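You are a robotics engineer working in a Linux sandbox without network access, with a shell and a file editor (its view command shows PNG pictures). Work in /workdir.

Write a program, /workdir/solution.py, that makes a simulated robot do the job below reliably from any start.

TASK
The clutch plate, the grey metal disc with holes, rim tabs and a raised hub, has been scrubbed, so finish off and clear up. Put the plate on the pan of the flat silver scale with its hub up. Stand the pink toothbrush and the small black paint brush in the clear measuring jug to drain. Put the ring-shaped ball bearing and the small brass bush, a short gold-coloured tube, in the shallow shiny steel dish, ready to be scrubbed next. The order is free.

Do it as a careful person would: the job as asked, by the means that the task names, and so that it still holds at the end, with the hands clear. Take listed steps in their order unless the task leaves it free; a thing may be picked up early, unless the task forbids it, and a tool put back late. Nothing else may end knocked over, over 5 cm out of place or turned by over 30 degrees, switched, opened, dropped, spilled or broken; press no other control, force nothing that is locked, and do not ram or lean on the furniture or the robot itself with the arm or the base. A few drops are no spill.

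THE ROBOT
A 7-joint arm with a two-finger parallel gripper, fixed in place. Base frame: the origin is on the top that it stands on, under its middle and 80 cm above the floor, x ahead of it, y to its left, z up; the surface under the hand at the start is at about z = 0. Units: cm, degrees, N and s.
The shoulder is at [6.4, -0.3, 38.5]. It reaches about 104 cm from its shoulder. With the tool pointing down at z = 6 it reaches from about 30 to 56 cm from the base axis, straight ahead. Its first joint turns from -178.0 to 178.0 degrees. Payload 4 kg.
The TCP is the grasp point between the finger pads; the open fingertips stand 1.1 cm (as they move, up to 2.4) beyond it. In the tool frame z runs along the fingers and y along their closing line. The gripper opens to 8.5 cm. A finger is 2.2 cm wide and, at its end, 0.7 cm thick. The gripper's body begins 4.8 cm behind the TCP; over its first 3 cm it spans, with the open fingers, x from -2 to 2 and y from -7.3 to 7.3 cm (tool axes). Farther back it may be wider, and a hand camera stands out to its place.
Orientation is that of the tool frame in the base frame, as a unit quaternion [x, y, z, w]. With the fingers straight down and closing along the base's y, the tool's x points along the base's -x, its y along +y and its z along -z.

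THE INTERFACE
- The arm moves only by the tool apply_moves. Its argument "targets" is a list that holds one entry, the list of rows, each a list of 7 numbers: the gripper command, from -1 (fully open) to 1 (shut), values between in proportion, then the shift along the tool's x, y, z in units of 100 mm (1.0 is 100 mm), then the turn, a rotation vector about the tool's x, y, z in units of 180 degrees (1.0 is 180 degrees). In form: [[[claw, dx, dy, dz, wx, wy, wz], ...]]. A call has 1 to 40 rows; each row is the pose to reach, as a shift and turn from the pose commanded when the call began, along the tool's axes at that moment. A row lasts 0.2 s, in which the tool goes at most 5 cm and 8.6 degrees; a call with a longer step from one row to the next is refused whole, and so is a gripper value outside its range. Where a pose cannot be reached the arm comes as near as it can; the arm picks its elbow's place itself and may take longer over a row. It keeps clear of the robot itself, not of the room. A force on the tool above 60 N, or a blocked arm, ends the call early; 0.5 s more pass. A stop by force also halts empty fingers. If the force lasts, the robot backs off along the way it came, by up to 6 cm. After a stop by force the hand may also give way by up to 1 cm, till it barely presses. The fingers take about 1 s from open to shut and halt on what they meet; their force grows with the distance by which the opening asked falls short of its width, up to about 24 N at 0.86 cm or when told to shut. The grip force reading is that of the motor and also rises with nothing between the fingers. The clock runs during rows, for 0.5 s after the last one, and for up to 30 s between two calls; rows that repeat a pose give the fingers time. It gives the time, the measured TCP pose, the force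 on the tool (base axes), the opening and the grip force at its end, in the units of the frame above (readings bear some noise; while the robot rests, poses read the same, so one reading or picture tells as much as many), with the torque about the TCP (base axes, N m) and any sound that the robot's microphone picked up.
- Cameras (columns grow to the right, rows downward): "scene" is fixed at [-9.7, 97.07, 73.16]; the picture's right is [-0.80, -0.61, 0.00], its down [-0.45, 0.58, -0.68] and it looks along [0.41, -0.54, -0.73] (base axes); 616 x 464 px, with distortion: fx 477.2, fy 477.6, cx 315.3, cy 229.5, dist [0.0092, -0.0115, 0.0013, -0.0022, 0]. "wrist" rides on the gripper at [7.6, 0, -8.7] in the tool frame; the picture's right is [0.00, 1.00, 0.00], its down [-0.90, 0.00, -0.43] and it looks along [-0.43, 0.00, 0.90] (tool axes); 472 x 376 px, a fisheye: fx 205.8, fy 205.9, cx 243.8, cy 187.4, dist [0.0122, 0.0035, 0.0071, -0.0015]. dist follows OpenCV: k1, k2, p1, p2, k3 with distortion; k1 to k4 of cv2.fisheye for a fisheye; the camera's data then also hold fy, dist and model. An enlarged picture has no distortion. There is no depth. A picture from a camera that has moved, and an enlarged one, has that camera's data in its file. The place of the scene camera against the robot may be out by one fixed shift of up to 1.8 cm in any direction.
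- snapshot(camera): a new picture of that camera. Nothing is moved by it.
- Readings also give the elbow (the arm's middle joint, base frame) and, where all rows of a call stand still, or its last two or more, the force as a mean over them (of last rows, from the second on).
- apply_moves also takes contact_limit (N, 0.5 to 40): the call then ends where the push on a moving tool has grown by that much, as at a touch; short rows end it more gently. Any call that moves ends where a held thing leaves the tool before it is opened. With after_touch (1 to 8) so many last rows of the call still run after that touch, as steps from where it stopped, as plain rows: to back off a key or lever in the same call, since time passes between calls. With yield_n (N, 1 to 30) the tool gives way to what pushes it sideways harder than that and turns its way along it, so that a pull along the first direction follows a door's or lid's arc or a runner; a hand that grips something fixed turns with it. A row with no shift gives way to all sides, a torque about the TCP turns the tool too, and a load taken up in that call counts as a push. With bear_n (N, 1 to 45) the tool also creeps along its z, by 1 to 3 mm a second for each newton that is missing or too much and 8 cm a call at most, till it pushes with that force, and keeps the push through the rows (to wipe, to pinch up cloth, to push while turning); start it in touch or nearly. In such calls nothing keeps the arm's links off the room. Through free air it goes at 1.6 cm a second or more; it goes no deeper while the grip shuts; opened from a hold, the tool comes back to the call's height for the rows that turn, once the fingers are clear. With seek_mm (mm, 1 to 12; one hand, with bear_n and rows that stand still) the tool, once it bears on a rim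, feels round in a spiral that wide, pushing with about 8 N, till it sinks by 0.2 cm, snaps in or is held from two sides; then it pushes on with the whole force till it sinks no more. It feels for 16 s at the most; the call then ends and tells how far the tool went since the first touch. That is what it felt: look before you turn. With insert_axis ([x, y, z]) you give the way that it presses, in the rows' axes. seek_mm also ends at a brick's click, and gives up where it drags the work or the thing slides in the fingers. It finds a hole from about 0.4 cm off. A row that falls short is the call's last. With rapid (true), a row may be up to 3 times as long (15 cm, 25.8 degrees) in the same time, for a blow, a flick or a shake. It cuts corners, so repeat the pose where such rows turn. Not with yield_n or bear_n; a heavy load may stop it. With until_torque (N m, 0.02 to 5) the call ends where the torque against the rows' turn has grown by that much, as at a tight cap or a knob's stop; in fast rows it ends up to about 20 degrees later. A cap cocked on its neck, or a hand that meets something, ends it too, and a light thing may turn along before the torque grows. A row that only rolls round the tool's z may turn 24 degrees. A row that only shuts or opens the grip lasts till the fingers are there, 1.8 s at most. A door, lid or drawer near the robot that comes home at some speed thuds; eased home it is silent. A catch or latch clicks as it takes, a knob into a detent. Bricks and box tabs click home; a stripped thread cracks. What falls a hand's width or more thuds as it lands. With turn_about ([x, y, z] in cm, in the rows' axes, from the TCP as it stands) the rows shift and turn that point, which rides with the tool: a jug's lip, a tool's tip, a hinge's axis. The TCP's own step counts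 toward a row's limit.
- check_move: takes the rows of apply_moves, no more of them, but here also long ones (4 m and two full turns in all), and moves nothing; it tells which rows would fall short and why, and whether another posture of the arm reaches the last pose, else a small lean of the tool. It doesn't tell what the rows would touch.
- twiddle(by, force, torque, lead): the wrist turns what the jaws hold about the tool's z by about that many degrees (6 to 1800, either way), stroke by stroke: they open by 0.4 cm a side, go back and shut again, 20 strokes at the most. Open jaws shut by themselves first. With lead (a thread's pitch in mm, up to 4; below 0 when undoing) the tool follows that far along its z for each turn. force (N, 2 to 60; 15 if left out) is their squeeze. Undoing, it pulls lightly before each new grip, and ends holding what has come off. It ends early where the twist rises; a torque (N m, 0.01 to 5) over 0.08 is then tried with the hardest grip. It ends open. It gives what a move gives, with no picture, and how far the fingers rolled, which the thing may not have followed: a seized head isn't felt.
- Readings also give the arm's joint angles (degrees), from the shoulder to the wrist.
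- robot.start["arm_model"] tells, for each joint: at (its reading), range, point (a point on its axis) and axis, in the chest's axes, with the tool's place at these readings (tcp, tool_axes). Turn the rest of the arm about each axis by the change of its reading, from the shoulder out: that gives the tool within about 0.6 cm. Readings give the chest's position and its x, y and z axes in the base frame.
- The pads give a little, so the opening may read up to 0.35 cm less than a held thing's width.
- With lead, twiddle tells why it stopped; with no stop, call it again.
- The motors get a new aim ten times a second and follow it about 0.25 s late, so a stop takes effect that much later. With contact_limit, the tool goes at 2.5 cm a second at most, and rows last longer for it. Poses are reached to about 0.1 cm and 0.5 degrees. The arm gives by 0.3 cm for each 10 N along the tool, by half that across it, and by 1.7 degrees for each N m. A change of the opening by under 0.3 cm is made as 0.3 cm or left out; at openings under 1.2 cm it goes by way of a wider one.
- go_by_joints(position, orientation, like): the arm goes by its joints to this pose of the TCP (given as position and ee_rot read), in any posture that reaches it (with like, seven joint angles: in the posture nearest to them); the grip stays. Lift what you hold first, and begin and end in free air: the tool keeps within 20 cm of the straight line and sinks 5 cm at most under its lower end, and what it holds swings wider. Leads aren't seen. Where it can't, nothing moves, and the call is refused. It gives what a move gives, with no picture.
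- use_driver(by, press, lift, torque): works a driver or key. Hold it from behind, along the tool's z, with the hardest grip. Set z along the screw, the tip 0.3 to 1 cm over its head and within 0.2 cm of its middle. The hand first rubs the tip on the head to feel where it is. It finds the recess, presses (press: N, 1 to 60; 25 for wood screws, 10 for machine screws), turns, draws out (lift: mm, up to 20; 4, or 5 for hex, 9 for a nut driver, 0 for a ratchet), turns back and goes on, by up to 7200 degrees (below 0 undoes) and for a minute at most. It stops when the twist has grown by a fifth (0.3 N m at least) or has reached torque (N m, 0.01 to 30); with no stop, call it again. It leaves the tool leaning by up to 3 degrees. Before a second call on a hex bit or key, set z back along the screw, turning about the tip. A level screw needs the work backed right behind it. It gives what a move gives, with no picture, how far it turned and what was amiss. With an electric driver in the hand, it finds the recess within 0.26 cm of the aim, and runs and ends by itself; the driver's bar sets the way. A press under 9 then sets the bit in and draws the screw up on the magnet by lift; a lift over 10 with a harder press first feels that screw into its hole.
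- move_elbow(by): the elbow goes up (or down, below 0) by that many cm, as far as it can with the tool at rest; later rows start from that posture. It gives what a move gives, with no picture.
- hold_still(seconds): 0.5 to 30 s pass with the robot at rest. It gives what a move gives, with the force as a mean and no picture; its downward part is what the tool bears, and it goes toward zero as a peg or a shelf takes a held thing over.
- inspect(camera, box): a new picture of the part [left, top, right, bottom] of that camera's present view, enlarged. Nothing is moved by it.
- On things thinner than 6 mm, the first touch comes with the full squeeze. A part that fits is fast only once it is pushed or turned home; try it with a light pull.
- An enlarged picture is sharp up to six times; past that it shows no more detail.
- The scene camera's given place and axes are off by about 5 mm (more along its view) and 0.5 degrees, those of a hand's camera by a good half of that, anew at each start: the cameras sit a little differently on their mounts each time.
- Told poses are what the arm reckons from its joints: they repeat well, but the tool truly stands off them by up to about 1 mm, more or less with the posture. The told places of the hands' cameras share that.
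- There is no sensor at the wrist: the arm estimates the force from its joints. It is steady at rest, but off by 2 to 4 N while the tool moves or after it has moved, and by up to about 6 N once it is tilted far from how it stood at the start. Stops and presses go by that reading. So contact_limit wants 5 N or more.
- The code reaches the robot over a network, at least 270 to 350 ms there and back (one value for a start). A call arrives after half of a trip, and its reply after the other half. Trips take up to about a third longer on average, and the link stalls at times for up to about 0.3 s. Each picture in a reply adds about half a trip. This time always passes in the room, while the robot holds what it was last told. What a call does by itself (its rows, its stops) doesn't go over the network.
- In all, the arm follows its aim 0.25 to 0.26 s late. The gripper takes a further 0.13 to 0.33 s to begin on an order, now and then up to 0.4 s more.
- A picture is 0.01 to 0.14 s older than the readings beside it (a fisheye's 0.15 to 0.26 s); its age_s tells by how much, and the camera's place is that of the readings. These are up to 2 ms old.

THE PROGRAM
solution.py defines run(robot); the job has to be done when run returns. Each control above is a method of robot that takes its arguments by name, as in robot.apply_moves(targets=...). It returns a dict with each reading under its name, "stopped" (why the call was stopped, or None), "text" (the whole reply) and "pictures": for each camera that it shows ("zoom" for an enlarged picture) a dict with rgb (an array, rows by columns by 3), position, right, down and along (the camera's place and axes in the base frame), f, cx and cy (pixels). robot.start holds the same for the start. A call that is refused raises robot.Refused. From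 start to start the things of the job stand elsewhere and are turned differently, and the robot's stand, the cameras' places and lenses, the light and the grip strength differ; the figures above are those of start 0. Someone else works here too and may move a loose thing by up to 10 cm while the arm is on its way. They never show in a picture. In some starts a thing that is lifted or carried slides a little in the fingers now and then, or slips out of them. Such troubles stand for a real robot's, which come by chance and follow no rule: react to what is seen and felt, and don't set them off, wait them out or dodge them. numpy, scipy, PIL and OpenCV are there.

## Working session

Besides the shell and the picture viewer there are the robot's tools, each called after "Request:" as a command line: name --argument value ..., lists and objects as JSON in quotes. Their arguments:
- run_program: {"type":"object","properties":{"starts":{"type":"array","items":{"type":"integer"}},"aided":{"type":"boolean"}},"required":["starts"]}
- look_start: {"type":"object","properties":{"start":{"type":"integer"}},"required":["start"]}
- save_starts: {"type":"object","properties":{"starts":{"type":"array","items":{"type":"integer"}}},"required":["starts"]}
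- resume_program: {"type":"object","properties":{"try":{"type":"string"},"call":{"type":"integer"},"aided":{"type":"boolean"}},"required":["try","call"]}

Start 0 reads:
clock: 0.0
position: [26.83, 37.35, 35.85]
ee_rot: [0.0, 1.0, 0.0, 0.0]
force: [0.0, 0.0, 0.0]
moment: [0.0, 0.0, 0.0]
finger_gap: 8.51
gripper_force: 0.1
joint angles: [56.5, 19.0, -5.8, 92.6, 2.0, 68.5, 117.3]
elbow: [14.02, 11.01, 78.3]
chest position: [-0.0, 0.01, 38.48]
chest axes: [[1.0, 0.0, 0.0], [0.0, 1.0, 0.0], [0.0, 0.0, 1.0]]
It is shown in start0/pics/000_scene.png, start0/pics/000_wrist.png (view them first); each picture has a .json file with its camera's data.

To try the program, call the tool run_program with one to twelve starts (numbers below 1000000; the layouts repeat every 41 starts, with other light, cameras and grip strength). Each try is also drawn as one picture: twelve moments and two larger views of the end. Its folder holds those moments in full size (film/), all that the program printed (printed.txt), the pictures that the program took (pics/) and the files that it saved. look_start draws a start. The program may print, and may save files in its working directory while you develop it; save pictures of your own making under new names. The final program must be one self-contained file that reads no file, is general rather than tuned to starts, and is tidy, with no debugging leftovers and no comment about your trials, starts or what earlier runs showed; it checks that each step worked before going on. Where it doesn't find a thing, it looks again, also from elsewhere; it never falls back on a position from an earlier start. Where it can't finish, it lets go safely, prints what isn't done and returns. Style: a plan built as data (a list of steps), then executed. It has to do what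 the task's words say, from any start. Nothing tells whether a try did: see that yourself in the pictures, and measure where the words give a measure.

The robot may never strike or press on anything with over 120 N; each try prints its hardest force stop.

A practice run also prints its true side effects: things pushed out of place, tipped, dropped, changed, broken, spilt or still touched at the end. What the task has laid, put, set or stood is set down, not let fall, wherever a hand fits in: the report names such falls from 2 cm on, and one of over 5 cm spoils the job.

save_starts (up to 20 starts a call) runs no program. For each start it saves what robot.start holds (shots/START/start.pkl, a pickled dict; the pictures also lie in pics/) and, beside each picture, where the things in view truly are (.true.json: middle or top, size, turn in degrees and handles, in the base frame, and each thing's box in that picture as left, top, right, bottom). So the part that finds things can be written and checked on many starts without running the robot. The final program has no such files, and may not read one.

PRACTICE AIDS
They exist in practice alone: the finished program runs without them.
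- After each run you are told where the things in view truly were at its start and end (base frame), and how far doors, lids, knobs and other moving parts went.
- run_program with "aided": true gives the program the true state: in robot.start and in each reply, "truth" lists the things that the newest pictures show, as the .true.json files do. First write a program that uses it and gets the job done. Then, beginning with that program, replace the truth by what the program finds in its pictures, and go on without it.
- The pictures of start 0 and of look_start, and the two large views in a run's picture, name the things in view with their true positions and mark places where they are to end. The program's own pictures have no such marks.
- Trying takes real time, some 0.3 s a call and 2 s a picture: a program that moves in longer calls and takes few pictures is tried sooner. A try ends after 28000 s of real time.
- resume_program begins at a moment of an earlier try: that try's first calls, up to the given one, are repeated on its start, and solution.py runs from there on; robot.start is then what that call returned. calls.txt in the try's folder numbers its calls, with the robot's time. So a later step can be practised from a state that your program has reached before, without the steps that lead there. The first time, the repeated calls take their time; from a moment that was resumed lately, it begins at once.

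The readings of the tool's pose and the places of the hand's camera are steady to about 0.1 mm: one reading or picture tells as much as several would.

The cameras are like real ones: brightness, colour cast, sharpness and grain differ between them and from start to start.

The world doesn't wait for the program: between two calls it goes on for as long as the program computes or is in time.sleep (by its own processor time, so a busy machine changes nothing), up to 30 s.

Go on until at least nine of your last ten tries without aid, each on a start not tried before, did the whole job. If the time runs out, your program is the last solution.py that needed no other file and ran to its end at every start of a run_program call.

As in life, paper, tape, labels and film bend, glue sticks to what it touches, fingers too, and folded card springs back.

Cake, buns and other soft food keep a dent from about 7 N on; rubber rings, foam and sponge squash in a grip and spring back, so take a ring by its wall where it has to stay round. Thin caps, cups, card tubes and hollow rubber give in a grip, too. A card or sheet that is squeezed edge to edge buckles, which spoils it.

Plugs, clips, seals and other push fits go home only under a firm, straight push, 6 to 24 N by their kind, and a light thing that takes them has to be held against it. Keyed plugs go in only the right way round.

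```bash
cd /workdir; ls -laR . | head -50; cat start0/pics/*.json; nproc; free -g; python3 -c "import cv2, scipy, numpy; print(cv2.__version__, scipy.__version__, numpy.__version__)"; python3 --version; pip list 2>/dev/null
```

```text
.:
total 16
drwxr-xr-x  4 agent agent 4096 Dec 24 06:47 .
drwxr-xr-x 22 root  root  4096 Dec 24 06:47 ..
drwxr-xr-x  2 agent agent 4096 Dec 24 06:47 pics
drwxr-xr-x  3 agent agent 4096 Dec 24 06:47 start0

./pics:
total 8
drwxr-xr-x 2 agent agent 4096 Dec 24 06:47 .
drwxr-xr-x 4 agent agent 4096 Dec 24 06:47 ..

./start0:
total 12
drwxr-xr-x 3 agent agent 4096 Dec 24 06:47 .
drwxr-xr-x 4 agent agent 4096 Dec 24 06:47 ..
drwxr-xr-x 2 agent agent 4096 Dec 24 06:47 pics

./start0/pics:
total 644
drwxr-xr-x 2 agent agent   4096 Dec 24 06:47 .
drwxr-xr-x 3 agent agent   4096 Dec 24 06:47 ..
-rw-r--r-- 1 agent agent    274 Jan  1  1970 000_scene.json
-rw-r--r-- 1 agent agent 380998 Jan  1  1970 000_scene.png
-rw-r--r-- 1 agent agent    269 Jan  1  1970 000_wrist.json
-rw-r--r-- 1 agent agent 255996 Jan  1  1970 000_wrist.png
{"position": [-9.7, 97.07, 73.16], "right": [-0.7956, -0.6058, 0.0], "down": [-0.4452, 0.5846, -0.6783], "along": [0.4109, -0.5396, -0.7348], "f": 477.2, "cx": 315.3, "cy": 229.5, "fy": 477.6, "dist": [0.0092, -0.0115, 0.0013, -0.0022, 0], "model": "radial", "age_s": 0.036}{"position": [19.15, 37.31, 44.49], "right": [0.001, 1.0, -0.0007], "down": [0.9019, -0.0006, 0.4321], "along": [0.4321, -0.0011, -0.9019], "f": 205.8, "cx": 243.8, "cy": 187.4, "fy": 205.9, "dist": [0.0122, 0.0035, 0.0071, -0.0015], "model": "fisheye", "age_s": 0.207}2
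               total        used        free      shared  buff/cache   available
Mem:               3           0           3           0           0           3
Swap:              0           0           0
4.12.0 1.16.1 2.3.5
Python 3.13.15
```

View /workdir/start0/pics/000_scene.png

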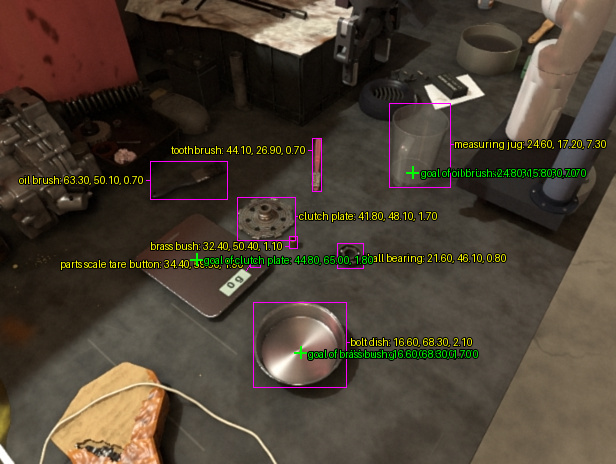

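View /workdir/start0/pics/000_wrist.png

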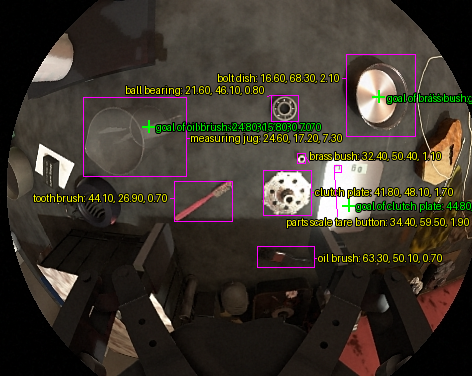

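Request:
save_starts --starts '[0,1,2,3,4,5,6,7,8,9,10,11,12,13,14,15,16,17,18,19]'

```text
shots/0: start.pkl, pics/000_scene.true.json, pics/000_wrist.true.json
shots/1: start.pkl, pics/000_scene.true.json, pics/000_wrist.true.json
shots/2: start.pkl, pics/000_scene.true.json, pics/000_wrist.true.json
shots/3: start.pkl, pics/000_scene.true.json, pics/000_wrist.true.json
shots/4: start.pkl, pics/000_scene.true.json, pics/000_wrist.true.json
shots/5: start.pkl, pics/000_scene.true.json, pics/000_wrist.true.json
shots/6: start.pkl, pics/000_scene.true.json, pics/000_wrist.true.json
shots/7: start.pkl, pics/000_scene.true.json, pics/000_wrist.true.json
shots/8: start.pkl, pics/000_scene.true.json, pics/000_wrist.true.json
shots/9: start.pkl, pics/000_scene.true.json, pics/000_wrist.true.json
shots/10: start.pkl, pics/000_scene.true.json, pics/000_wrist.true.json
shots/11: start.pkl, pics/000_scene.true.json, pics/000_wrist.true.json
shots/12: start.pkl, pics/000_scene.true.json, pics/000_wrist.true.json
shots/13: start.pkl, pics/000_scene.true.json, pics/000_wrist.true.json
shots/14: start.pkl, pics/000_scene.true.json, pics/000_wrist.true.json
shots/15: start.pkl, pics/000_scene.true.json, pics/000_wrist.true.json
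shots/16: start.pkl, pics/000_scene.true.json, pics/000_wrist.true.json
shots/17: start.pkl, pics/000_scene.true.json, pics/000_wrist.true.json
shots/18: start.pkl, pics/000_scene.true.json, pics/000_wrist.true.json
shots/19: start.pkl, pics/000_scene.true.json, pics/000_wrist.true.json
```

```bash
cd /workdir; ls -R shots/0; cat shots/0/pics/000_scene.true.json; echo; cat shots/0/pics/000_wrist.true.json; echo; python3 -c "
import pickle
s=pickle.load(open('shots/0/start.pkl','rb'))
for k,v in s.items():
    if k=='pictures':
        for c,p in v.items():
            print(c,{a:(b if a!='rgb' else (b.shape,b.dtype)) for a,b in p.items()})
    else: print(k,repr(v))
"
```

```text
shots/0:
pics
start.pkl

shots/0/pics:
000_scene.json
000_scene.png
000_scene.true.json
000_wrist.json
000_wrist.png
000_wrist.true.json
{"time_s": 0.0, "things": [{"name": "clutch plate", "centre": [41.8, 48.1, 1.7], "size": [12.3, 12.3, 3.4], "yaw": 5.0, "tilt": 0, "foot_top_z": [0.0, 3.4], "box": [237, 197, 295, 240]}, {"name": "parts scale pan", "top": [44.8, 65.0, 1.8], "size": [14.6, 14.0], "yaw": -90.0}, {"name": "toothbrush", "centre": [44.1, 26.9, 0.7], "size": [19.0, 1.6, 1.5], "yaw": 125.0, "tilt": 3, "foot_top_z": [0.0, 1.5], "box": [312, 138, 321, 191]}, {"name": "measuring jug", "centre": [24.6, 17.2, 7.3], "size": [17.3, 12.0, 14.5], "yaw": 99.0, "tilt": 0, "foot_top_z": [0.0, 14.5], "handles": [[23.4, 25.2, 8.0]], "box": [389, 103, 450, 187]}, {"name": "oil brush", "centre": [63.3, 50.1, 0.7], "size": [17.6, 4.1, 1.3], "yaw": -107.0, "tilt": 0, "foot_top_z": [0.0, 1.3], "handles": [[64.8, 55.0, 0.6]], "box": [150, 161, 227, 199]}, {"name": "ball bearing", "centre": [21.6, 46.1, 0.8], "size": [5.2, 5.2, 1.5], "yaw": 139.0, "tilt": 0, "foot_top_z": [0.0, 1.5], "box": [337, 243, 363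, 268]}, {"name": "bolt dish", "centre": [16.6, 68.3, 2.1], "size": [15.0, 14.6, 4.2], "yaw": -81.0, "tilt": 0, "foot_top_z": [0.0, 4.2], "box": [253, 302, 346, 387]}, {"name": "brass bush", "centre": [32.4, 50.4, 1.1], "size": [1.6, 1.6, 2.2], "yaw": -110.0, "tilt": 0, "foot_top_z": [0.0, 2.2], "box": [289, 236, 297, 248]}, {"name": "parts scale tare button", "centre": [34.4, 59.5, 1.9], "handles": [[34.4, 59.5, 2.1]], "moves": "slides", "axis": [0.0, 0.0, -1.0], "now": -0.0, "shut_open": [0.0, 0.2], "box": [250, 259, 260, 267]}]}
{"time_s": 0.0, "things": [{"name": "clutch plate", "centre": [41.8, 48.1, 1.7], "size": [12.3, 12.3, 3.4], "yaw": 5.0, "tilt": 0, "foot_top_z": [0.0, 3.4], "box": [263, 170, 311, 215]}, {"name": "parts scale pan", "top": [44.8, 65.0, 1.8], "size": [14.6, 14.0], "yaw": -90.0}, {"name": "toothbrush", "centre": [44.1, 26.9, 0.7], "size": [19.0, 1.6, 1.5], "yaw": 125.0, "tilt": 3, "foot_top_z": [0.0, 1.5], "box": [174, 181, 232, 221]}, {"name": "measuring jug", "centre": [24.6, 17.2, 7.3], "size": [17.3, 12.0, 14.5], "yaw": 99.0, "tilt": 0, "foot_top_z": [0.0, 14.5], "handles": [[23.4, 25.2, 8.0]], "box": [83, 97, 186, 176]}, {"name": "oil brush", "centre": [63.3, 50.1, 0.7], "size": [17.6, 4.1, 1.3], "yaw": -107.0, "tilt": 0, "foot_top_z": [0.0, 1.3], "handles": [[64.8, 55.0, 0.6]], "box": [257, 246, 314, 267]}, {"name": "ball bearing", "centre": [21.6, 46.1, 0.8], "size": [5.2, 5.2, 1.5], "yaw": 139.0, "tilt": 0, "foot_top_z": [0.0, 1.5], "box": [271, 95, 298, 121]}, {"name": "bolt dish", "centre": [16.6, 68.3, 2.1], "size": [15.0, 14.6, 4.2], "yaw": -81.0, "tilt": 0, "foot_top_z": [0.0, 4.2], "box": [346, 54, 415, 136]}, {"name": "brass bush", "centre": [32.4, 50.4, 1.1], "size": [1.6, 1.6, 2.2], "yaw": -110.0, "tilt": 0, "foot_top_z": [0.0, 2.2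], "box": [297, 153, 305, 163]}, {"name": "parts scale tare button", "centre": [34.4, 59.5, 1.9], "handles": [[34.4, 59.5, 2.1]], "moves": "slides", "axis": [0.0, 0.0, -1.0], "now": -0.0, "shut_open": [0.0, 0.2], "box": [334, 165, 341, 172]}]}
stopped None
text 'clock: 0.0\nposition: [26.83, 37.35, 35.85]\nee_rot: [0.0, 1.0, 0.0, 0.0]\nforce: [0.0, 0.0, 0.0]\nmoment: [0.0, 0.0, 0.0]\nfinger_gap: 8.51\ngripper_force: 0.1\njoint angles: [56.5, 19.0, -5.8, 92.6, 2.0, 68.5, 117.3]\nelbow: [14.02, 11.01, 78.3]\nchest position: [-0.0, 0.01, 38.48]\nchest axes: [[1.0, 0.0, 0.0], [0.0, 1.0, 0.0], [0.0, 0.0, 1.0]]'
clock 0.0
position [26.83, 37.35, 35.85]
ee_rot [0.0, 1.0, 0.0, 0.0]
force [0.0, 0.0, 0.0]
moment [0.0, 0.0, 0.0]
finger_gap 8.51
gripper_force 0.1
joint angles [56.5, 19.0, -5.8, 92.6, 2.0, 68.5, 117.3]
elbow [14.02, 11.01, 78.3]
chest position [-0.0, 0.01, 38.48]
chest axes [[1.0, 0.0, 0.0], [0.0, 1.0, 0.0], [0.0, 0.0, 1.0]]
scene {'position': array([-9.7 , 97.07, 73.16]), 'right': array([-0.7956, -0.6058,  0.    ]), 'down': array([-0.4452,  0.5846, -0.6783]), 'along': array([ 0.4109, -0.5396, -0.7348]), 'f': 477.2, 'cx': 315.3, 'cy': 229.5, 'fy': 477.6, 'dist': array([ 0.0092, -0.0115,  0.0013, -0.0022,  0.    ]), 'model': 'radial', 'age_s': 0.036, 'rgb': ((464, 616, 3), dtype('uint8'))}
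wrist {'position': array([19.15, 37.31, 44.49]), 'right': array([ 1.e-03,  1.e+00, -7.e-04]), 'down': array([ 9.019e-01, -6.000e-04,  4.321e-01]), 'along': array([ 0.4321, -0.0011, -0.9019]), 'f': 205.8, 'cx': 243.8, 'cy': 187.4, 'fy': 205.9, 'dist': array([ 0.0122,  0.0035,  0.0071, -0.0015]), 'model': 'fisheye', 'age_s': 0.207, 'rgb': ((376, 472, 3), dtype('uint8'))}
arm_model {'at': [56.45, 18.95, -5.78, 92.63, 2.04, 68.46, 117.32], 'range': [[-175.0, 175.0], [-126.0, 126.0], [-175.0, 175.0], [2.0, 145.0], [-175.0, 175.0], [-117.0, 117.0], [-175.0, 175.0]], 'point': [[6.0, 0.0, -12.83], [6.45, -0.3, 0.0], [10.75, 5.05, 19.9], [13.97, 11.04, 39.82], [22.31, 28.57, 32.21], [26.83, 37.33, 28.33], [26.82, 37.35, 11.58]], 'axis': [[0.0, 0.0, 1.0], [-0.8334, 0.5526, 0.0], [-0.1795, -0.2707, -0.9458], [-0.8818, 0.4704, 0.0327], [-0.4274, -0.8266, 0.3662], [-0.8884, 0.4592, -0.0004], [-0.0008, -0.0007, 1.0]], 'slides': [False, False, False, False, False, False, False], 'tcp': [26.83, 37.36, -2.62], 'tool_axes': [[-1.0, 0.0002, -0.0008], [0.0002, 1.0, 0.0007], [0.0008, 0.0007, -1.0]]}
```

Request:
save_starts --starts '[20,21,22,23,24,25,26,27,28,29,30,31,32,33,34,35,36,37,38,39]'

```text
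shots/20: start.pkl, pics/000_scene.true.json, pics/000_wrist.true.json
shots/21: start.pkl, pics/000_scene.true.json, pics/000_wrist.true.json
shots/22: start.pkl, pics/000_scene.true.json, pics/000_wrist.true.json
shots/23: start.pkl, pics/000_scene.true.json, pics/000_wrist.true.json
shots/24: start.pkl, pics/000_scene.true.json, pics/000_wrist.true.json
shots/25: start.pkl, pics/000_scene.true.json, pics/000_wrist.true.json
shots/26: start.pkl, pics/000_scene.true.json, pics/000_wrist.true.json
shots/27: start.pkl, pics/000_scene.true.json, pics/000_wrist.true.json
shots/28: start.pkl, pics/000_scene.true.json, pics/000_wrist.true.json
shots/29: start.pkl, pics/000_scene.true.json, pics/000_wrist.true.json
shots/30: start.pkl, pics/000_scene.true.json, pics/000_wrist.true.json
shots/31: start.pkl, pics/000_scene.true.json, pics/000_wrist.true.json
shots/32: start.pkl, pics/000_scene.true.json, pics/000_wrist.true.json
shots/33: start.pkl, pics/000_scene.true.json, pics/000_wrist.true.json
shots/34: start.pkl, pics/000_scene.true.json, pics/000_wrist.true.json
shots/35: start.pkl, pics/000_scene.true.json, pics/000_wrist.true.json
shots/36: start.pkl, pics/000_scene.true.json, pics/000_wrist.true.json
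shots/37: start.pkl, pics/000_scene.true.json, pics/000_wrist.true.json
shots/38: start.pkl, pics/000_scene.true.json, pics/000_wrist.true.json
shots/39: start.pkl, pics/000_scene.true.json, pics/000_wrist.true.json
```

```bash
cd /workdir; cat > dump.py <<'E'
import json,pickle,glob,numpy as np
for s in range(41):
    try: t=json.load(open(f'shots/{s}/pics/000_scene.true.json'))
    except: continue
    w=json.load(open(f'shots/{s}/pics/000_wrist.true.json'))
    st=pickle.load(open(f'shots/{s}/start.pkl','rb'))
    print(s,st['position'],st['ee_rot'],st['pictures']['scene']['position'],st['pictures']['scene']['along'],st['pictures']['scene']['f'],st['pictures']['wrist']['f'])
    d={x['name']:x for x in w['things']}; d.update({x['name']:x for x in t['things']})
    for n in sorted(d):
        x=d[n]; print('    ',n,x.get('centre',x.get('top')),x.get('size'),x.get('yaw'),x.get('tilt'),x.get('foot_top_z'),x.get('handles'))
E
python3 dump.py | head -130
```

```text
0 [26.83, 37.35, 35.85] [0.0, 1.0, 0.0, 0.0] [-9.7  97.07 73.16] [ 0.4109 -0.5396 -0.7348] 477.2 205.8
     ball bearing [21.6, 46.1, 0.8] [5.2, 5.2, 1.5] 139.0 0 [0.0, 1.5] None
     bolt dish [16.6, 68.3, 2.1] [15.0, 14.6, 4.2] -81.0 0 [0.0, 4.2] None
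     brass bush [32.4, 50.4, 1.1] [1.6, 1.6, 2.2] -110.0 0 [0.0, 2.2] None
     clutch plate [41.8, 48.1, 1.7] [12.3, 12.3, 3.4] 5.0 0 [0.0, 3.4] None
     measuring jug [24.6, 17.2, 7.3] [17.3, 12.0, 14.5] 99.0 0 [0.0, 14.5] [[23.4, 25.2, 8.0]]
     oil brush [63.3, 50.1, 0.7] [17.6, 4.1, 1.3] -107.0 0 [0.0, 1.3] [[64.8, 55.0, 0.6]]
     parts scale pan [44.8, 65.0, 1.8] [14.6, 14.0] -90.0 None None None
     parts scale tare button [34.4, 59.5, 1.9] None None None None [[34.4, 59.5, 2.1]]
     toothbrush [44.1, 26.9, 0.7] [19.0, 1.6, 1.5] 125.0 3 [0.0, 1.5] None
1 [47.17, -26.94, 38.47] [0.0, 1.0, 0.0, 0.0] [46.75 84.2  61.94] [ 0.0876 -0.7827 -0.6162] 517.8 205.8
     12 mm T wrench [70.1, -53.8, 20.3] [18.8, 32.1, 1.7] -135.0 2 [19.1, 21.6] None
     14 mm T wrench [67.0, -49.9, 21.1] [16.8, 31.7, 3.6] -135.0 1 [19.0, 23.1] None
     40 mm case bolt [29.4, -42.7, 0.7] [4.6, 1.5, 1.3] -135.0 0 [0.0, 1.3] None
     ball bearing [41.2, 17.3, 0.8] [5.2, 5.2, 1.5] 57.0 0 [0.0, 1.5] None
     bolt dish [64.3, 38.8, 2.1] [15.0, 14.6, 4.2] -43.0 0 [0.0, 4.2] None
     brass bush [59.0, 19.3, 1.1] [1.6, 1.6, 2.2] -98.0 0 [0.0, 2.2] None
     clutch plate [63.2, 6.4, 1.7] [12.3, 12.3, 3.4] 151.0 0 [0.0, 3.4] None
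     exhaust stub [70.6, -35.4, 7.5] [4.0, 6.8, 15.0] -135.0 0 [0.0, 15.0] None
     fan cowl [31.1, -31.1, 2.3] [15.6, 15.6, 4.6] -105.0 0 [0.0, 4.6] None
     measuring jug [35.4, 0.6, 7.3] [17.3, 12.0, 14.5] 55.0 0 [0.0, 14.5] [[40.0, 7.2, 8.0]]
     oil brush [76.8, -7.2, 0.7] [17.6, 4.1, 1.3] 68.0 0 [0.0, 1.3] [[74.9, -12.0, 0.6]]
     parts scale pan [81.2, 17.8, 1.8] [14.6, 14.0] -135.0 None None None
     toothbrush [53.7, -8.6, 0.7] [19.0, 1.6, 1.5] 80.0 3 [0.0, 1.5] None
     upturned crate [62.6, -60.4, 9.8] [42.0, 62.0, 19.5] -135.0 0 [0.0, 19.5] None
     woven sack [59.6, -61.6, 18.8] None None None None None
2 [43.7, -14.3, 45.17] [0.0, 1.0, 0.0, 0.0] [ 67.73 -64.51  75.78] [-0.1296  0.7809 -0.6111] 568.7 205.8
     ball bearing [56.5, 16.1, 0.8] [5.2, 5.2, 1.5] -143.0 0 [0.0, 1.5] None
     bolt dish [73.8, 45.7, 2.1] [15.0, 14.6, 4.2] -170.0 0 [0.0, 4.2] None
     brass bush [47.3, -1.3, 1.1] [1.6, 1.6, 2.2] 137.0 0 [0.0, 2.2] None
     clutch plate [72.3, 15.5, 1.7] [12.3, 12.3, 3.4] -55.0 0 [0.0, 3.4] None
     fan cowl [38.2, -24.0, 2.3] [15.6, 15.6, 4.6] -105.0 0 [0.0, 4.6] None
     measuring jug [36.8, 1.4, 7.3] [17.3, 12.0, 14.5] 48.0 0 [0.0, 14.5] [[42.3, 7.4, 8.0]]
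     oil brush [74.5, -12.4, 0.7] [17.6, 4.1, 1.3] -175.0 0 [0.0, 1.3] [[79.7, -12.0, 0.6]]
     parts scale pan [88.2, 24.9, 1.8] [14.6, 14.0] -135.0 None None None
     toothbrush [60.8, -1.5, 0.7] [19.0, 1.6, 1.5] 80.0 3 [0.0, 1.5] None
3 [32.82, 34.95, 40.4] [0.0, 1.0, 0.0, 0.001] [  5.76 107.35  64.4 ] [ 0.2101 -0.7548 -0.6214] 484.5 205.8
     ball bearing [23.6, 17.7, 0.8] [5.2, 5.2, 1.5] 171.0 0 [0.0, 1.5] None
     bolt dish [18.4, 63.5, 2.1] [15.0, 14.6, 4.2] -83.0 0 [0.0, 4.2] None
     brass bush [18.1, 33.1, 1.1] [1.6, 1.6, 2.2] 168.0 0 [0.0, 2.2] None
     clutch plate [37.8, 36.2, 1.7] [12.3, 12.3, 3.4] 131.0 0 [0.0, 3.4] None
     measuring jug [29.0, 1.5, 7.3] [17.3, 12.0, 14.5] -90.0 0 [0.0, 14.5] [[29.0, -6.5, 8.0]]
     oil brush [58.1, 30.1, 0.7] [17.6, 4.1, 1.3] -110.0 0 [0.0, 1.3] [[59.8, 34.9, 0.6]]
     parts scale pan [44.8, 55.0, 1.8] [14.6, 14.0] -90.0 None None None
     parts scale tare button [34.4, 49.5, 1.9] None None None None [[34.4, 49.5, 2.1]]
     toothbrush [44.1, 16.9, 0.7] [19.0, 1.6, 1.5] 125.0 3 [0.0, 1.5] None
4 [42.05, 18.74, 38.6] [-0.001, 1.0, -0.001, 0.001] [93.33 64.23 72.95] [-0.4403 -0.554  -0.7066] 528.4 205.8
     ball bearing [36.8, 6.3, 0.8] [5.2, 5.2, 1.5] 70.0 0 [0.0, 1.5] None
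     bolt dish [60.5, 34.6, 2.1] [15.0, 14.6, 4.2] -26.0 0 [0.0, 4.2] None
     brass bush [52.7, 13.1, 1.1] [1.6, 1.6, 2.2] 128.0 0 [0.0, 2.2] None
     clutch plate [66.3, 6.6, 1.7] [12.3, 12.3, 3.4] 81.0 0 [0.0, 3.4] None
     measuring jug [32.2, -8.8, 7.3] [17.3, 12.0, 14.5] -135.0 0 [0.0, 14.5] [[26.5, -14.5, 8.0]]
     oil brush [66.7, -16.9, 0.7] [17.6, 4.1, 1.3] 9.0 0 [0.0, 1.3] [[61.6, -17.7, 0.6]]
     parts scale pan [81.2, 17.8, 1.8] [14.6, 14.0] -135.0 None None None
     toothbrush [53.7, -8.6, 0.7] [19.0, 1.6, 1.5] 80.0 3 [0.0, 1.5] None
5 [-2.26, -45.95, 37.25] [0.0, 1.0, -0.001, 0.0] [-49.8  -90.56  80.11] [ 0.6411  0.3352 -0.6904] 542.4 205.8
     ball bearing [29.6, -61.2, 0.8] [5.2, 5.2, 1.5] 64.0 0 [0.0, 1.5] None
     bolt dish [47.6, -77.1, 2.1] [15.0, 14.6, 4.2] -51.0 0 [0.0, 4.2] None
     brass bush [14.1, -45.6, 1.1] [1.6, 1.6, 2.2] -100.0 0 [0.0, 2.2] None
     clutch plate [19.2, -68.4, 1.7] [12.3, 12.3, 3.4] -154.0 0 [0.0, 3.4] None
     fan cowl [-24.0, -38.2, 2.3] [15.6, 15.6, 4.6] 165.0 0 [0.0, 4.6] None
     measuring jug [0.8, -36.9, 7.3] [17.3, 12.0, 14.5] -47.0 0 [0.0, 14.5] [[6.2, -42.8, 8.0]]
     oil brush [1.9, -81.0, 0.7] [17.6, 4.1, 1.3] -129.0 0 [0.0, 1.3] [[5.1, -76.9, 0.6]]
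     parts scale pan [24.9, -88.2, 1.8] [14.6, 14.0] 135.0 None None None
     toothbrush [-1.5, -60.8, 0.7] [19.0, 1.6, 1.5] -10.0 3 [0.0, 1.5] None
6 [-2.5, 44.5, 40.79] [0.0, 1.0, 0.0, 0.0] [54.68 97.21 82.85] [-0.238  -0.571  -0.7857] 481.9 205.8
     ball bearing [28.0, 37.0, 0.8] [5.2, 5.2, 1.5] 82.0 0 [0.0, 1.5] None
     bolt dish [23.5, 60.6, 2.1] [15.0, 14.6, 4.2] 90.0 0 [0.0, 4.2] None
     brass bush [20.9, 47.9, 1.1] [1.6, 1.6, 2.2] -25.0 0 [0.0, 2.2] None
     clutch plate [42.9, 51.8, 1.7] [12.3, 12.3, 3.4] 154.0 0 [0.0, 3.4] None
     measuring jug [29.0, 16.5, 7.3] [17.3, 12.0, 14.5] -90.0 0 [0.0, 14.5] [[29.0, 8.5, 8.0]]
     oil brush [62.2, 33.2, 0.7] [17.6, 4.1, 1.3] -96.0 0 [0.0, 1.3] [[62.7, 38.3, 0.6]]
     parts scale pan [44.8, 70.0, 1.8] [14.6, 14.0] -90.0 None None None
     toothbrush [44.1, 31.9, 0.7] [19.0, 1.6, 1.5] 125.0 3 [0.0, 1.5] None
7 [43.28, -15.47, 44.95] [0.0, 1.0, 0.0, 0.0] [54.55 38.41 82.51] [ 0.0467 -0.7288 -0.6831] 566.3 205.8
     ball bearing [65.0, -17.9, 0.8] [5.2, 5.2, 1.5] 142.0 0 [0.0, 1.5] None
     bolt dish [86.3, -16.3, 2.1] [15.0, 14.6, 4.2] -65.0 0 [0.0, 4.2] None
     brass bush [23.6, -18.9, 1.1] [1.6, 1.6, 2.2] 127.0 0 [0.0, 2.2] None
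     clutch plate [62.1, -36.1, 1.7] [12.3, 12.3, 3.4] 113.0 0 [0.0, 3.4] None
     measuring jug [26.5, -29.0, 7.3] [17.3, 12.0, 14.5] 180.0 0 [0.0, 14.5] [[18.5, -29.0, 8.0]]
     oil brush [49.6, -61.0, 0.7] [17.6, 4.1, 1.3] -66.0 0 [0.0, 1.3] [[47.5, -56.3, 0.6]]
     parts scale pan [80.0, -44.8, 1.8] [14.6, 14.0] 180.0 None None None
     toothbrush [41.9, -44.1, 0.7] [19.0, 1.6, 1.5] 35.0 3 [0.0, 1.5] None
8 [45.78, 4.37, 40.32] [0.001, 1.0, 0.0, 0.0] [-23.73  34.88  89.52] [ 0.636   0.0369 -0.7708] 575.7 205.8
     14 mm T wrench [82.7, 2.1, 21.1] [16.8, 31.7, 3.6] -90.0 1 [19.0, 23.1] None
     ball bearing [27.4, 46.2, 0.8] [5.2, 5.2, 1.5] -54.0 0 [0.0, 1.5] None
     bolt dish [21.2, 67.1, 2.1] [15.0, 14.6, 4.2] -78.0 0 [0.0, 4.2] None
     brass bush [16.4, 41.9, 1.1] [1.6, 1.6, 2.2] -24.0 0 [0.0, 2.2] None
     clutch plate [45.9, 40.2, 1.7] [12.3, 12.3, 3.4] -20.0 0 [0.0, 3.4] None
     fan cowl [43.9, -10.0, 2.3] [15.6, 15.6, 4.6] -60.0 0 [0.0, 4.6] None
     measuring jug [29.0, 6.5, 7.3] [17.3, 12.0, 14.5] -90.0 0 [0.0, 14.5] [[29.0, -1.5, 8.0]]
     oil brush [62.6, 32.7, 0.7] [17.6, 4.1, 1.3] 98.0 0 [0.0, 1.3] [[63.3, 27.6, 0.6]]
     parts scale pan [44.8, 60.0, 1.8] [14.6, 14.0] -90.0 None None None
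     toothbrush [44.1, 21.9, 0.7] [19.0, 1.6, 1.5] 125.0 3 [0.0, 1.5] None
9 [43.0, -21.56, 39.17] [0.0, 1.0, 0.0, 0.0] [25.86 76.63 64.73] [ 0.2907 -0.7333 -0.6146] 540.0 205.8
     14 mm T wrench [67.0, -49.9, 21.1] [16.8, 31.7, 3.6] -135.0 1 [19.0, 23.1] None
     ball bearing [35.4, 6.6, 0.8] [5.2, 5.2, 1.5] -57.0 0 [0.0, 1.5] None
     bolt dish [61.7, 34.4, 2.1] [15.0, 14.6, 4.2] 74.0 0 [0.0, 4.2] None
     brass bush [45.3, 2.0, 1.1] [1.6, 1.6, 2.2] -141.0 0 [0.0, 2.2] None
     clutch plate [54.0, 13.3, 1.7] [12.3, 12.3, 3.4] -27.0 0 [0.0, 3.4] None
     fan cowl [31.1, -31.1, 2.3] [15.6, 15.6, 4.6] -105.0 0 [0.0, 4.6] None
     measuring jug [32.2, -8.8, 7.3] [17.3, 12.0, 14.5] -135.0 0 [0.0, 14.5] [[26.5, -14.5, 8.0]]
     oil brush [82.7, -6.2, 0.7] [17.6, 4.1, 1.3] -118.0 0 [0.0, 1.3] [[85.1, -1.7, 0.6]]
     parts scale pan [81.2, 17.8, 1.8] [14.6, 14.0] -135.0 None None None
     toothbrush [53.7, -8.6, 0.7] [19.0, 1.6, 1.5] 80.0 3 [0.0, 1.5] None
10 [50.48, 20.13, 42.91] [0.0, 1.0, 0.0, 0.0] [ 10.99 100.28  81.14] [ 0.1968 -0.6481 -0.7357] 419.3 205.8
     ball bearing [22.9, 49.0, 0.8] [5.2, 5.2, 1.5] -99.0 0 [0.0, 1.5] None
     bolt dish [19.9, 64.5, 2.1] [15.0, 14.6, 4.2] 10.0 0 [0.0, 4.2] None
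     brass bush [18.3, 25.4, 1.1] [1.6, 1.6, 2.2] 33.0 0 [0.0, 2.2] None
     clutch plate [45.3, 37.7, 1.7] [12.3, 12.3, 3.4] -179.0 0 [0.0, 3.4] None
     exhaust stub [75.0, 14.9, 7.5] [4.0, 6.8, 15.0] -90.0 0 [0.0, 15.0] None
     measuring jug [29.0, 6.5, 7.3] [17.3, 12.0, 14.5] -90.0 0 [0.0, 14.5] [[29.0, -1.5, 8.0]]
     oil brush [63.0, 34.4, 0.7] [17.6, 4.1, 1.3] -129.0 0 [0.0, 1.3] [[66.3, 38.4, 0.6]]
     parts scale pan [44.8, 60.0, 1.8] [14.6, 14.0] -90.0 None None None
     toothbrush [44.1, 21.9, 0.7] [19.0, 1.6, 1.5] 125.0 3 [0.0, 1.5] None
11 [51.49, -7.76, 36.18] [0.0, 1.0, 0.001, -0.001] [ 9.36 72.46 69.4 ] [ 0.5577 -0.5959 -0.5777] 492.9 205.8
     ball bearing [57.8, 31.8, 0.8] [5.2, 5.2, 1.5] 38.0 0 [0.0, 1.5] None
     bolt dish [74.0, 48.2, 2.1] [15.0, 14.6, 4.2] 108.0 0 [0.0, 4.2] None
     brass bush [59.7, 24.5, 1.1] [1.6, 1.6, 2.2] -38.0 0 [0.0, 2.2] None
     clutch plate [53.7, 15.1, 1.7] [12.3, 12.3, 3.4] -61.0 0 [0.0, 3.4] None
     exhaust stub [77.7, -28.3, 7.5] [4.0, 6.8, 15.0] -135.0 0 [0.0, 15.0] None
     fan cowl [38.2, -24.0, 2.3] [15.6, 15.6, 4.6] -105.0 0 [0.0, 4.6] None
     measuring jug [32.7, -2.2, 7.3] [17.3, 12.0, 14.5] -142.0 0 [0.0, 14.5] [[26.4, -7.2, 8.0]]
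     oil brush [88.0, -6.9, 0.7] [17.6, 4.1, 1.3] 51.0 0 [0.0, 1.3] [[84.7, -10.9, 0.6]]
     parts scale pan [88.2, 24.9, 1.8] [14.6, 14.0] -135.0 None None None
     toothbrush [60.8, -1.5, 0.7] [19.0, 1.6, 1.5] 80.0 3 [0.0, 1.5] None
12 [47.55, 26.37, 38.85] [0.0, 1.0, 0.0, 0.001] [102.39  66.42  71.96] [-0.4884 -0.542  -0.6839] 511.8 205.8
     ball bearing [47.7, 23.2, 0.8] [5.2, 5.2, 1.5] -63.0 0 [0.0, 1.5] None
     bolt dish [64.8, 40.3, 2.1] [15.0, 14.6, 4.2] 68.0 0 [0.0, 4.2] None
     brass bush [56.1, 25.6, 1.1] [1.6, 1.6, 2.2] 165.0 0 [0.0, 2.2] NoneTraceback (most recent call last):
  File "/workdir/dump.py", line 10, in <module>
    x=d[n]; print('    ',n,x.get('centre',x.get('top')),x.get('size'),x.get('yaw'),x.get('tilt'),x.get('foot_top_z'),x.get('handles'))
            ~~~~~^^^^^^^^^^^^^^^^^^^^^^^^^^^^^^^^^^^^^^^^^^^^^^^^^^^^^^^^^^^^^^^^^^^^^^^^^^^^^^^^^^^^^^^^^^^^^^^^^^^^^^^^^^^^^^^^^^^^^
BrokenPipeError: [Errno 32] Broken pipe
```

Request:
save_starts --starts '[40,41,42,43,44,45,46,47,48,49,50,51,52,53,54,55,56,57,58,59]'

```text
shots/40: start.pkl, pics/000_scene.true.json, pics/000_wrist.true.json
shots/41: start.pkl, pics/000_scene.true.json, pics/000_wrist.true.json
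shots/42: start.pkl, pics/000_scene.true.json, pics/000_wrist.true.json
shots/43: start.pkl, pics/000_scene.true.json, pics/000_wrist.true.json
shots/44: start.pkl, pics/000_scene.true.json, pics/000_wrist.true.json
shots/45: start.pkl, pics/000_scene.true.json, pics/000_wrist.true.json
shots/46: start.pkl, pics/000_scene.true.json, pics/000_wrist.true.json
shots/47: start.pkl, pics/000_scene.true.json, pics/000_wrist.true.json
shots/48: start.pkl, pics/000_scene.true.json, pics/000_wrist.true.json
shots/49: start.pkl, pics/000_scene.true.json, pics/000_wrist.true.json
shots/50: start.pkl, pics/000_scene.true.json, pics/000_wrist.true.json
shots/51: start.pkl, pics/000_scene.true.json, pics/000_wrist.true.json
shots/52: start.pkl, pics/000_scene.true.json, pics/000_wrist.true.json
shots/53: start.pkl, pics/000_scene.true.json, pics/000_wrist.true.json
shots/54: start.pkl, pics/000_scene.true.json, pics/000_wrist.true.json
shots/55: start.pkl, pics/000_scene.true.json, pics/000_wrist.true.json
shots/56: start.pkl, pics/000_scene.true.json, pics/000_wrist.true.json
shots/57: start.pkl, pics/000_scene.true.json, pics/000_wrist.true.json
shots/58: start.pkl, pics/000_scene.true.json, pics/000_wrist.true.json
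shots/59: start.pkl, pics/000_scene.true.json, pics/000_wrist.true.json
```

```bash
cd /workdir; mkdir -p my; cat > mont.py <<'E'
import pickle,numpy as np,cv2,sys
def mont(ids,cam,name,cols=3):
    ims=[]
    for s in ids:
        st=pickle.load(open(f'shots/{s}/start.pkl','rb'))
        im=st['pictures'][cam]['rgb'][:,:,::-1].copy()
        cv2.putText(im,str(s),(5,20),0,0.7,(0,255,255),2)
        ims.append(im)
    h=max(i.shape[0] for i in ims); w=max(i.shape[1] for i in ims)
    ims=[cv2.copyMakeBorder(i,0,h-i.shape[0],0,w-i.shape[1],0) for i in ims]
    while len(ims)%cols: ims.append(np.zeros_like(ims[0]))
    cv2.imwrite(name,np.vstack([np.hstack(ims[i:i+cols]) for i in range(0,len(ims),cols)]))
mont(range(0,9),'scene','my/s0.png')
mont(range(9,18),'scene','my/s1.png')
mont(range(0,12),'wrist','my/w0.png',4)
E
python3 mont.py
```

```text
(no output)
```

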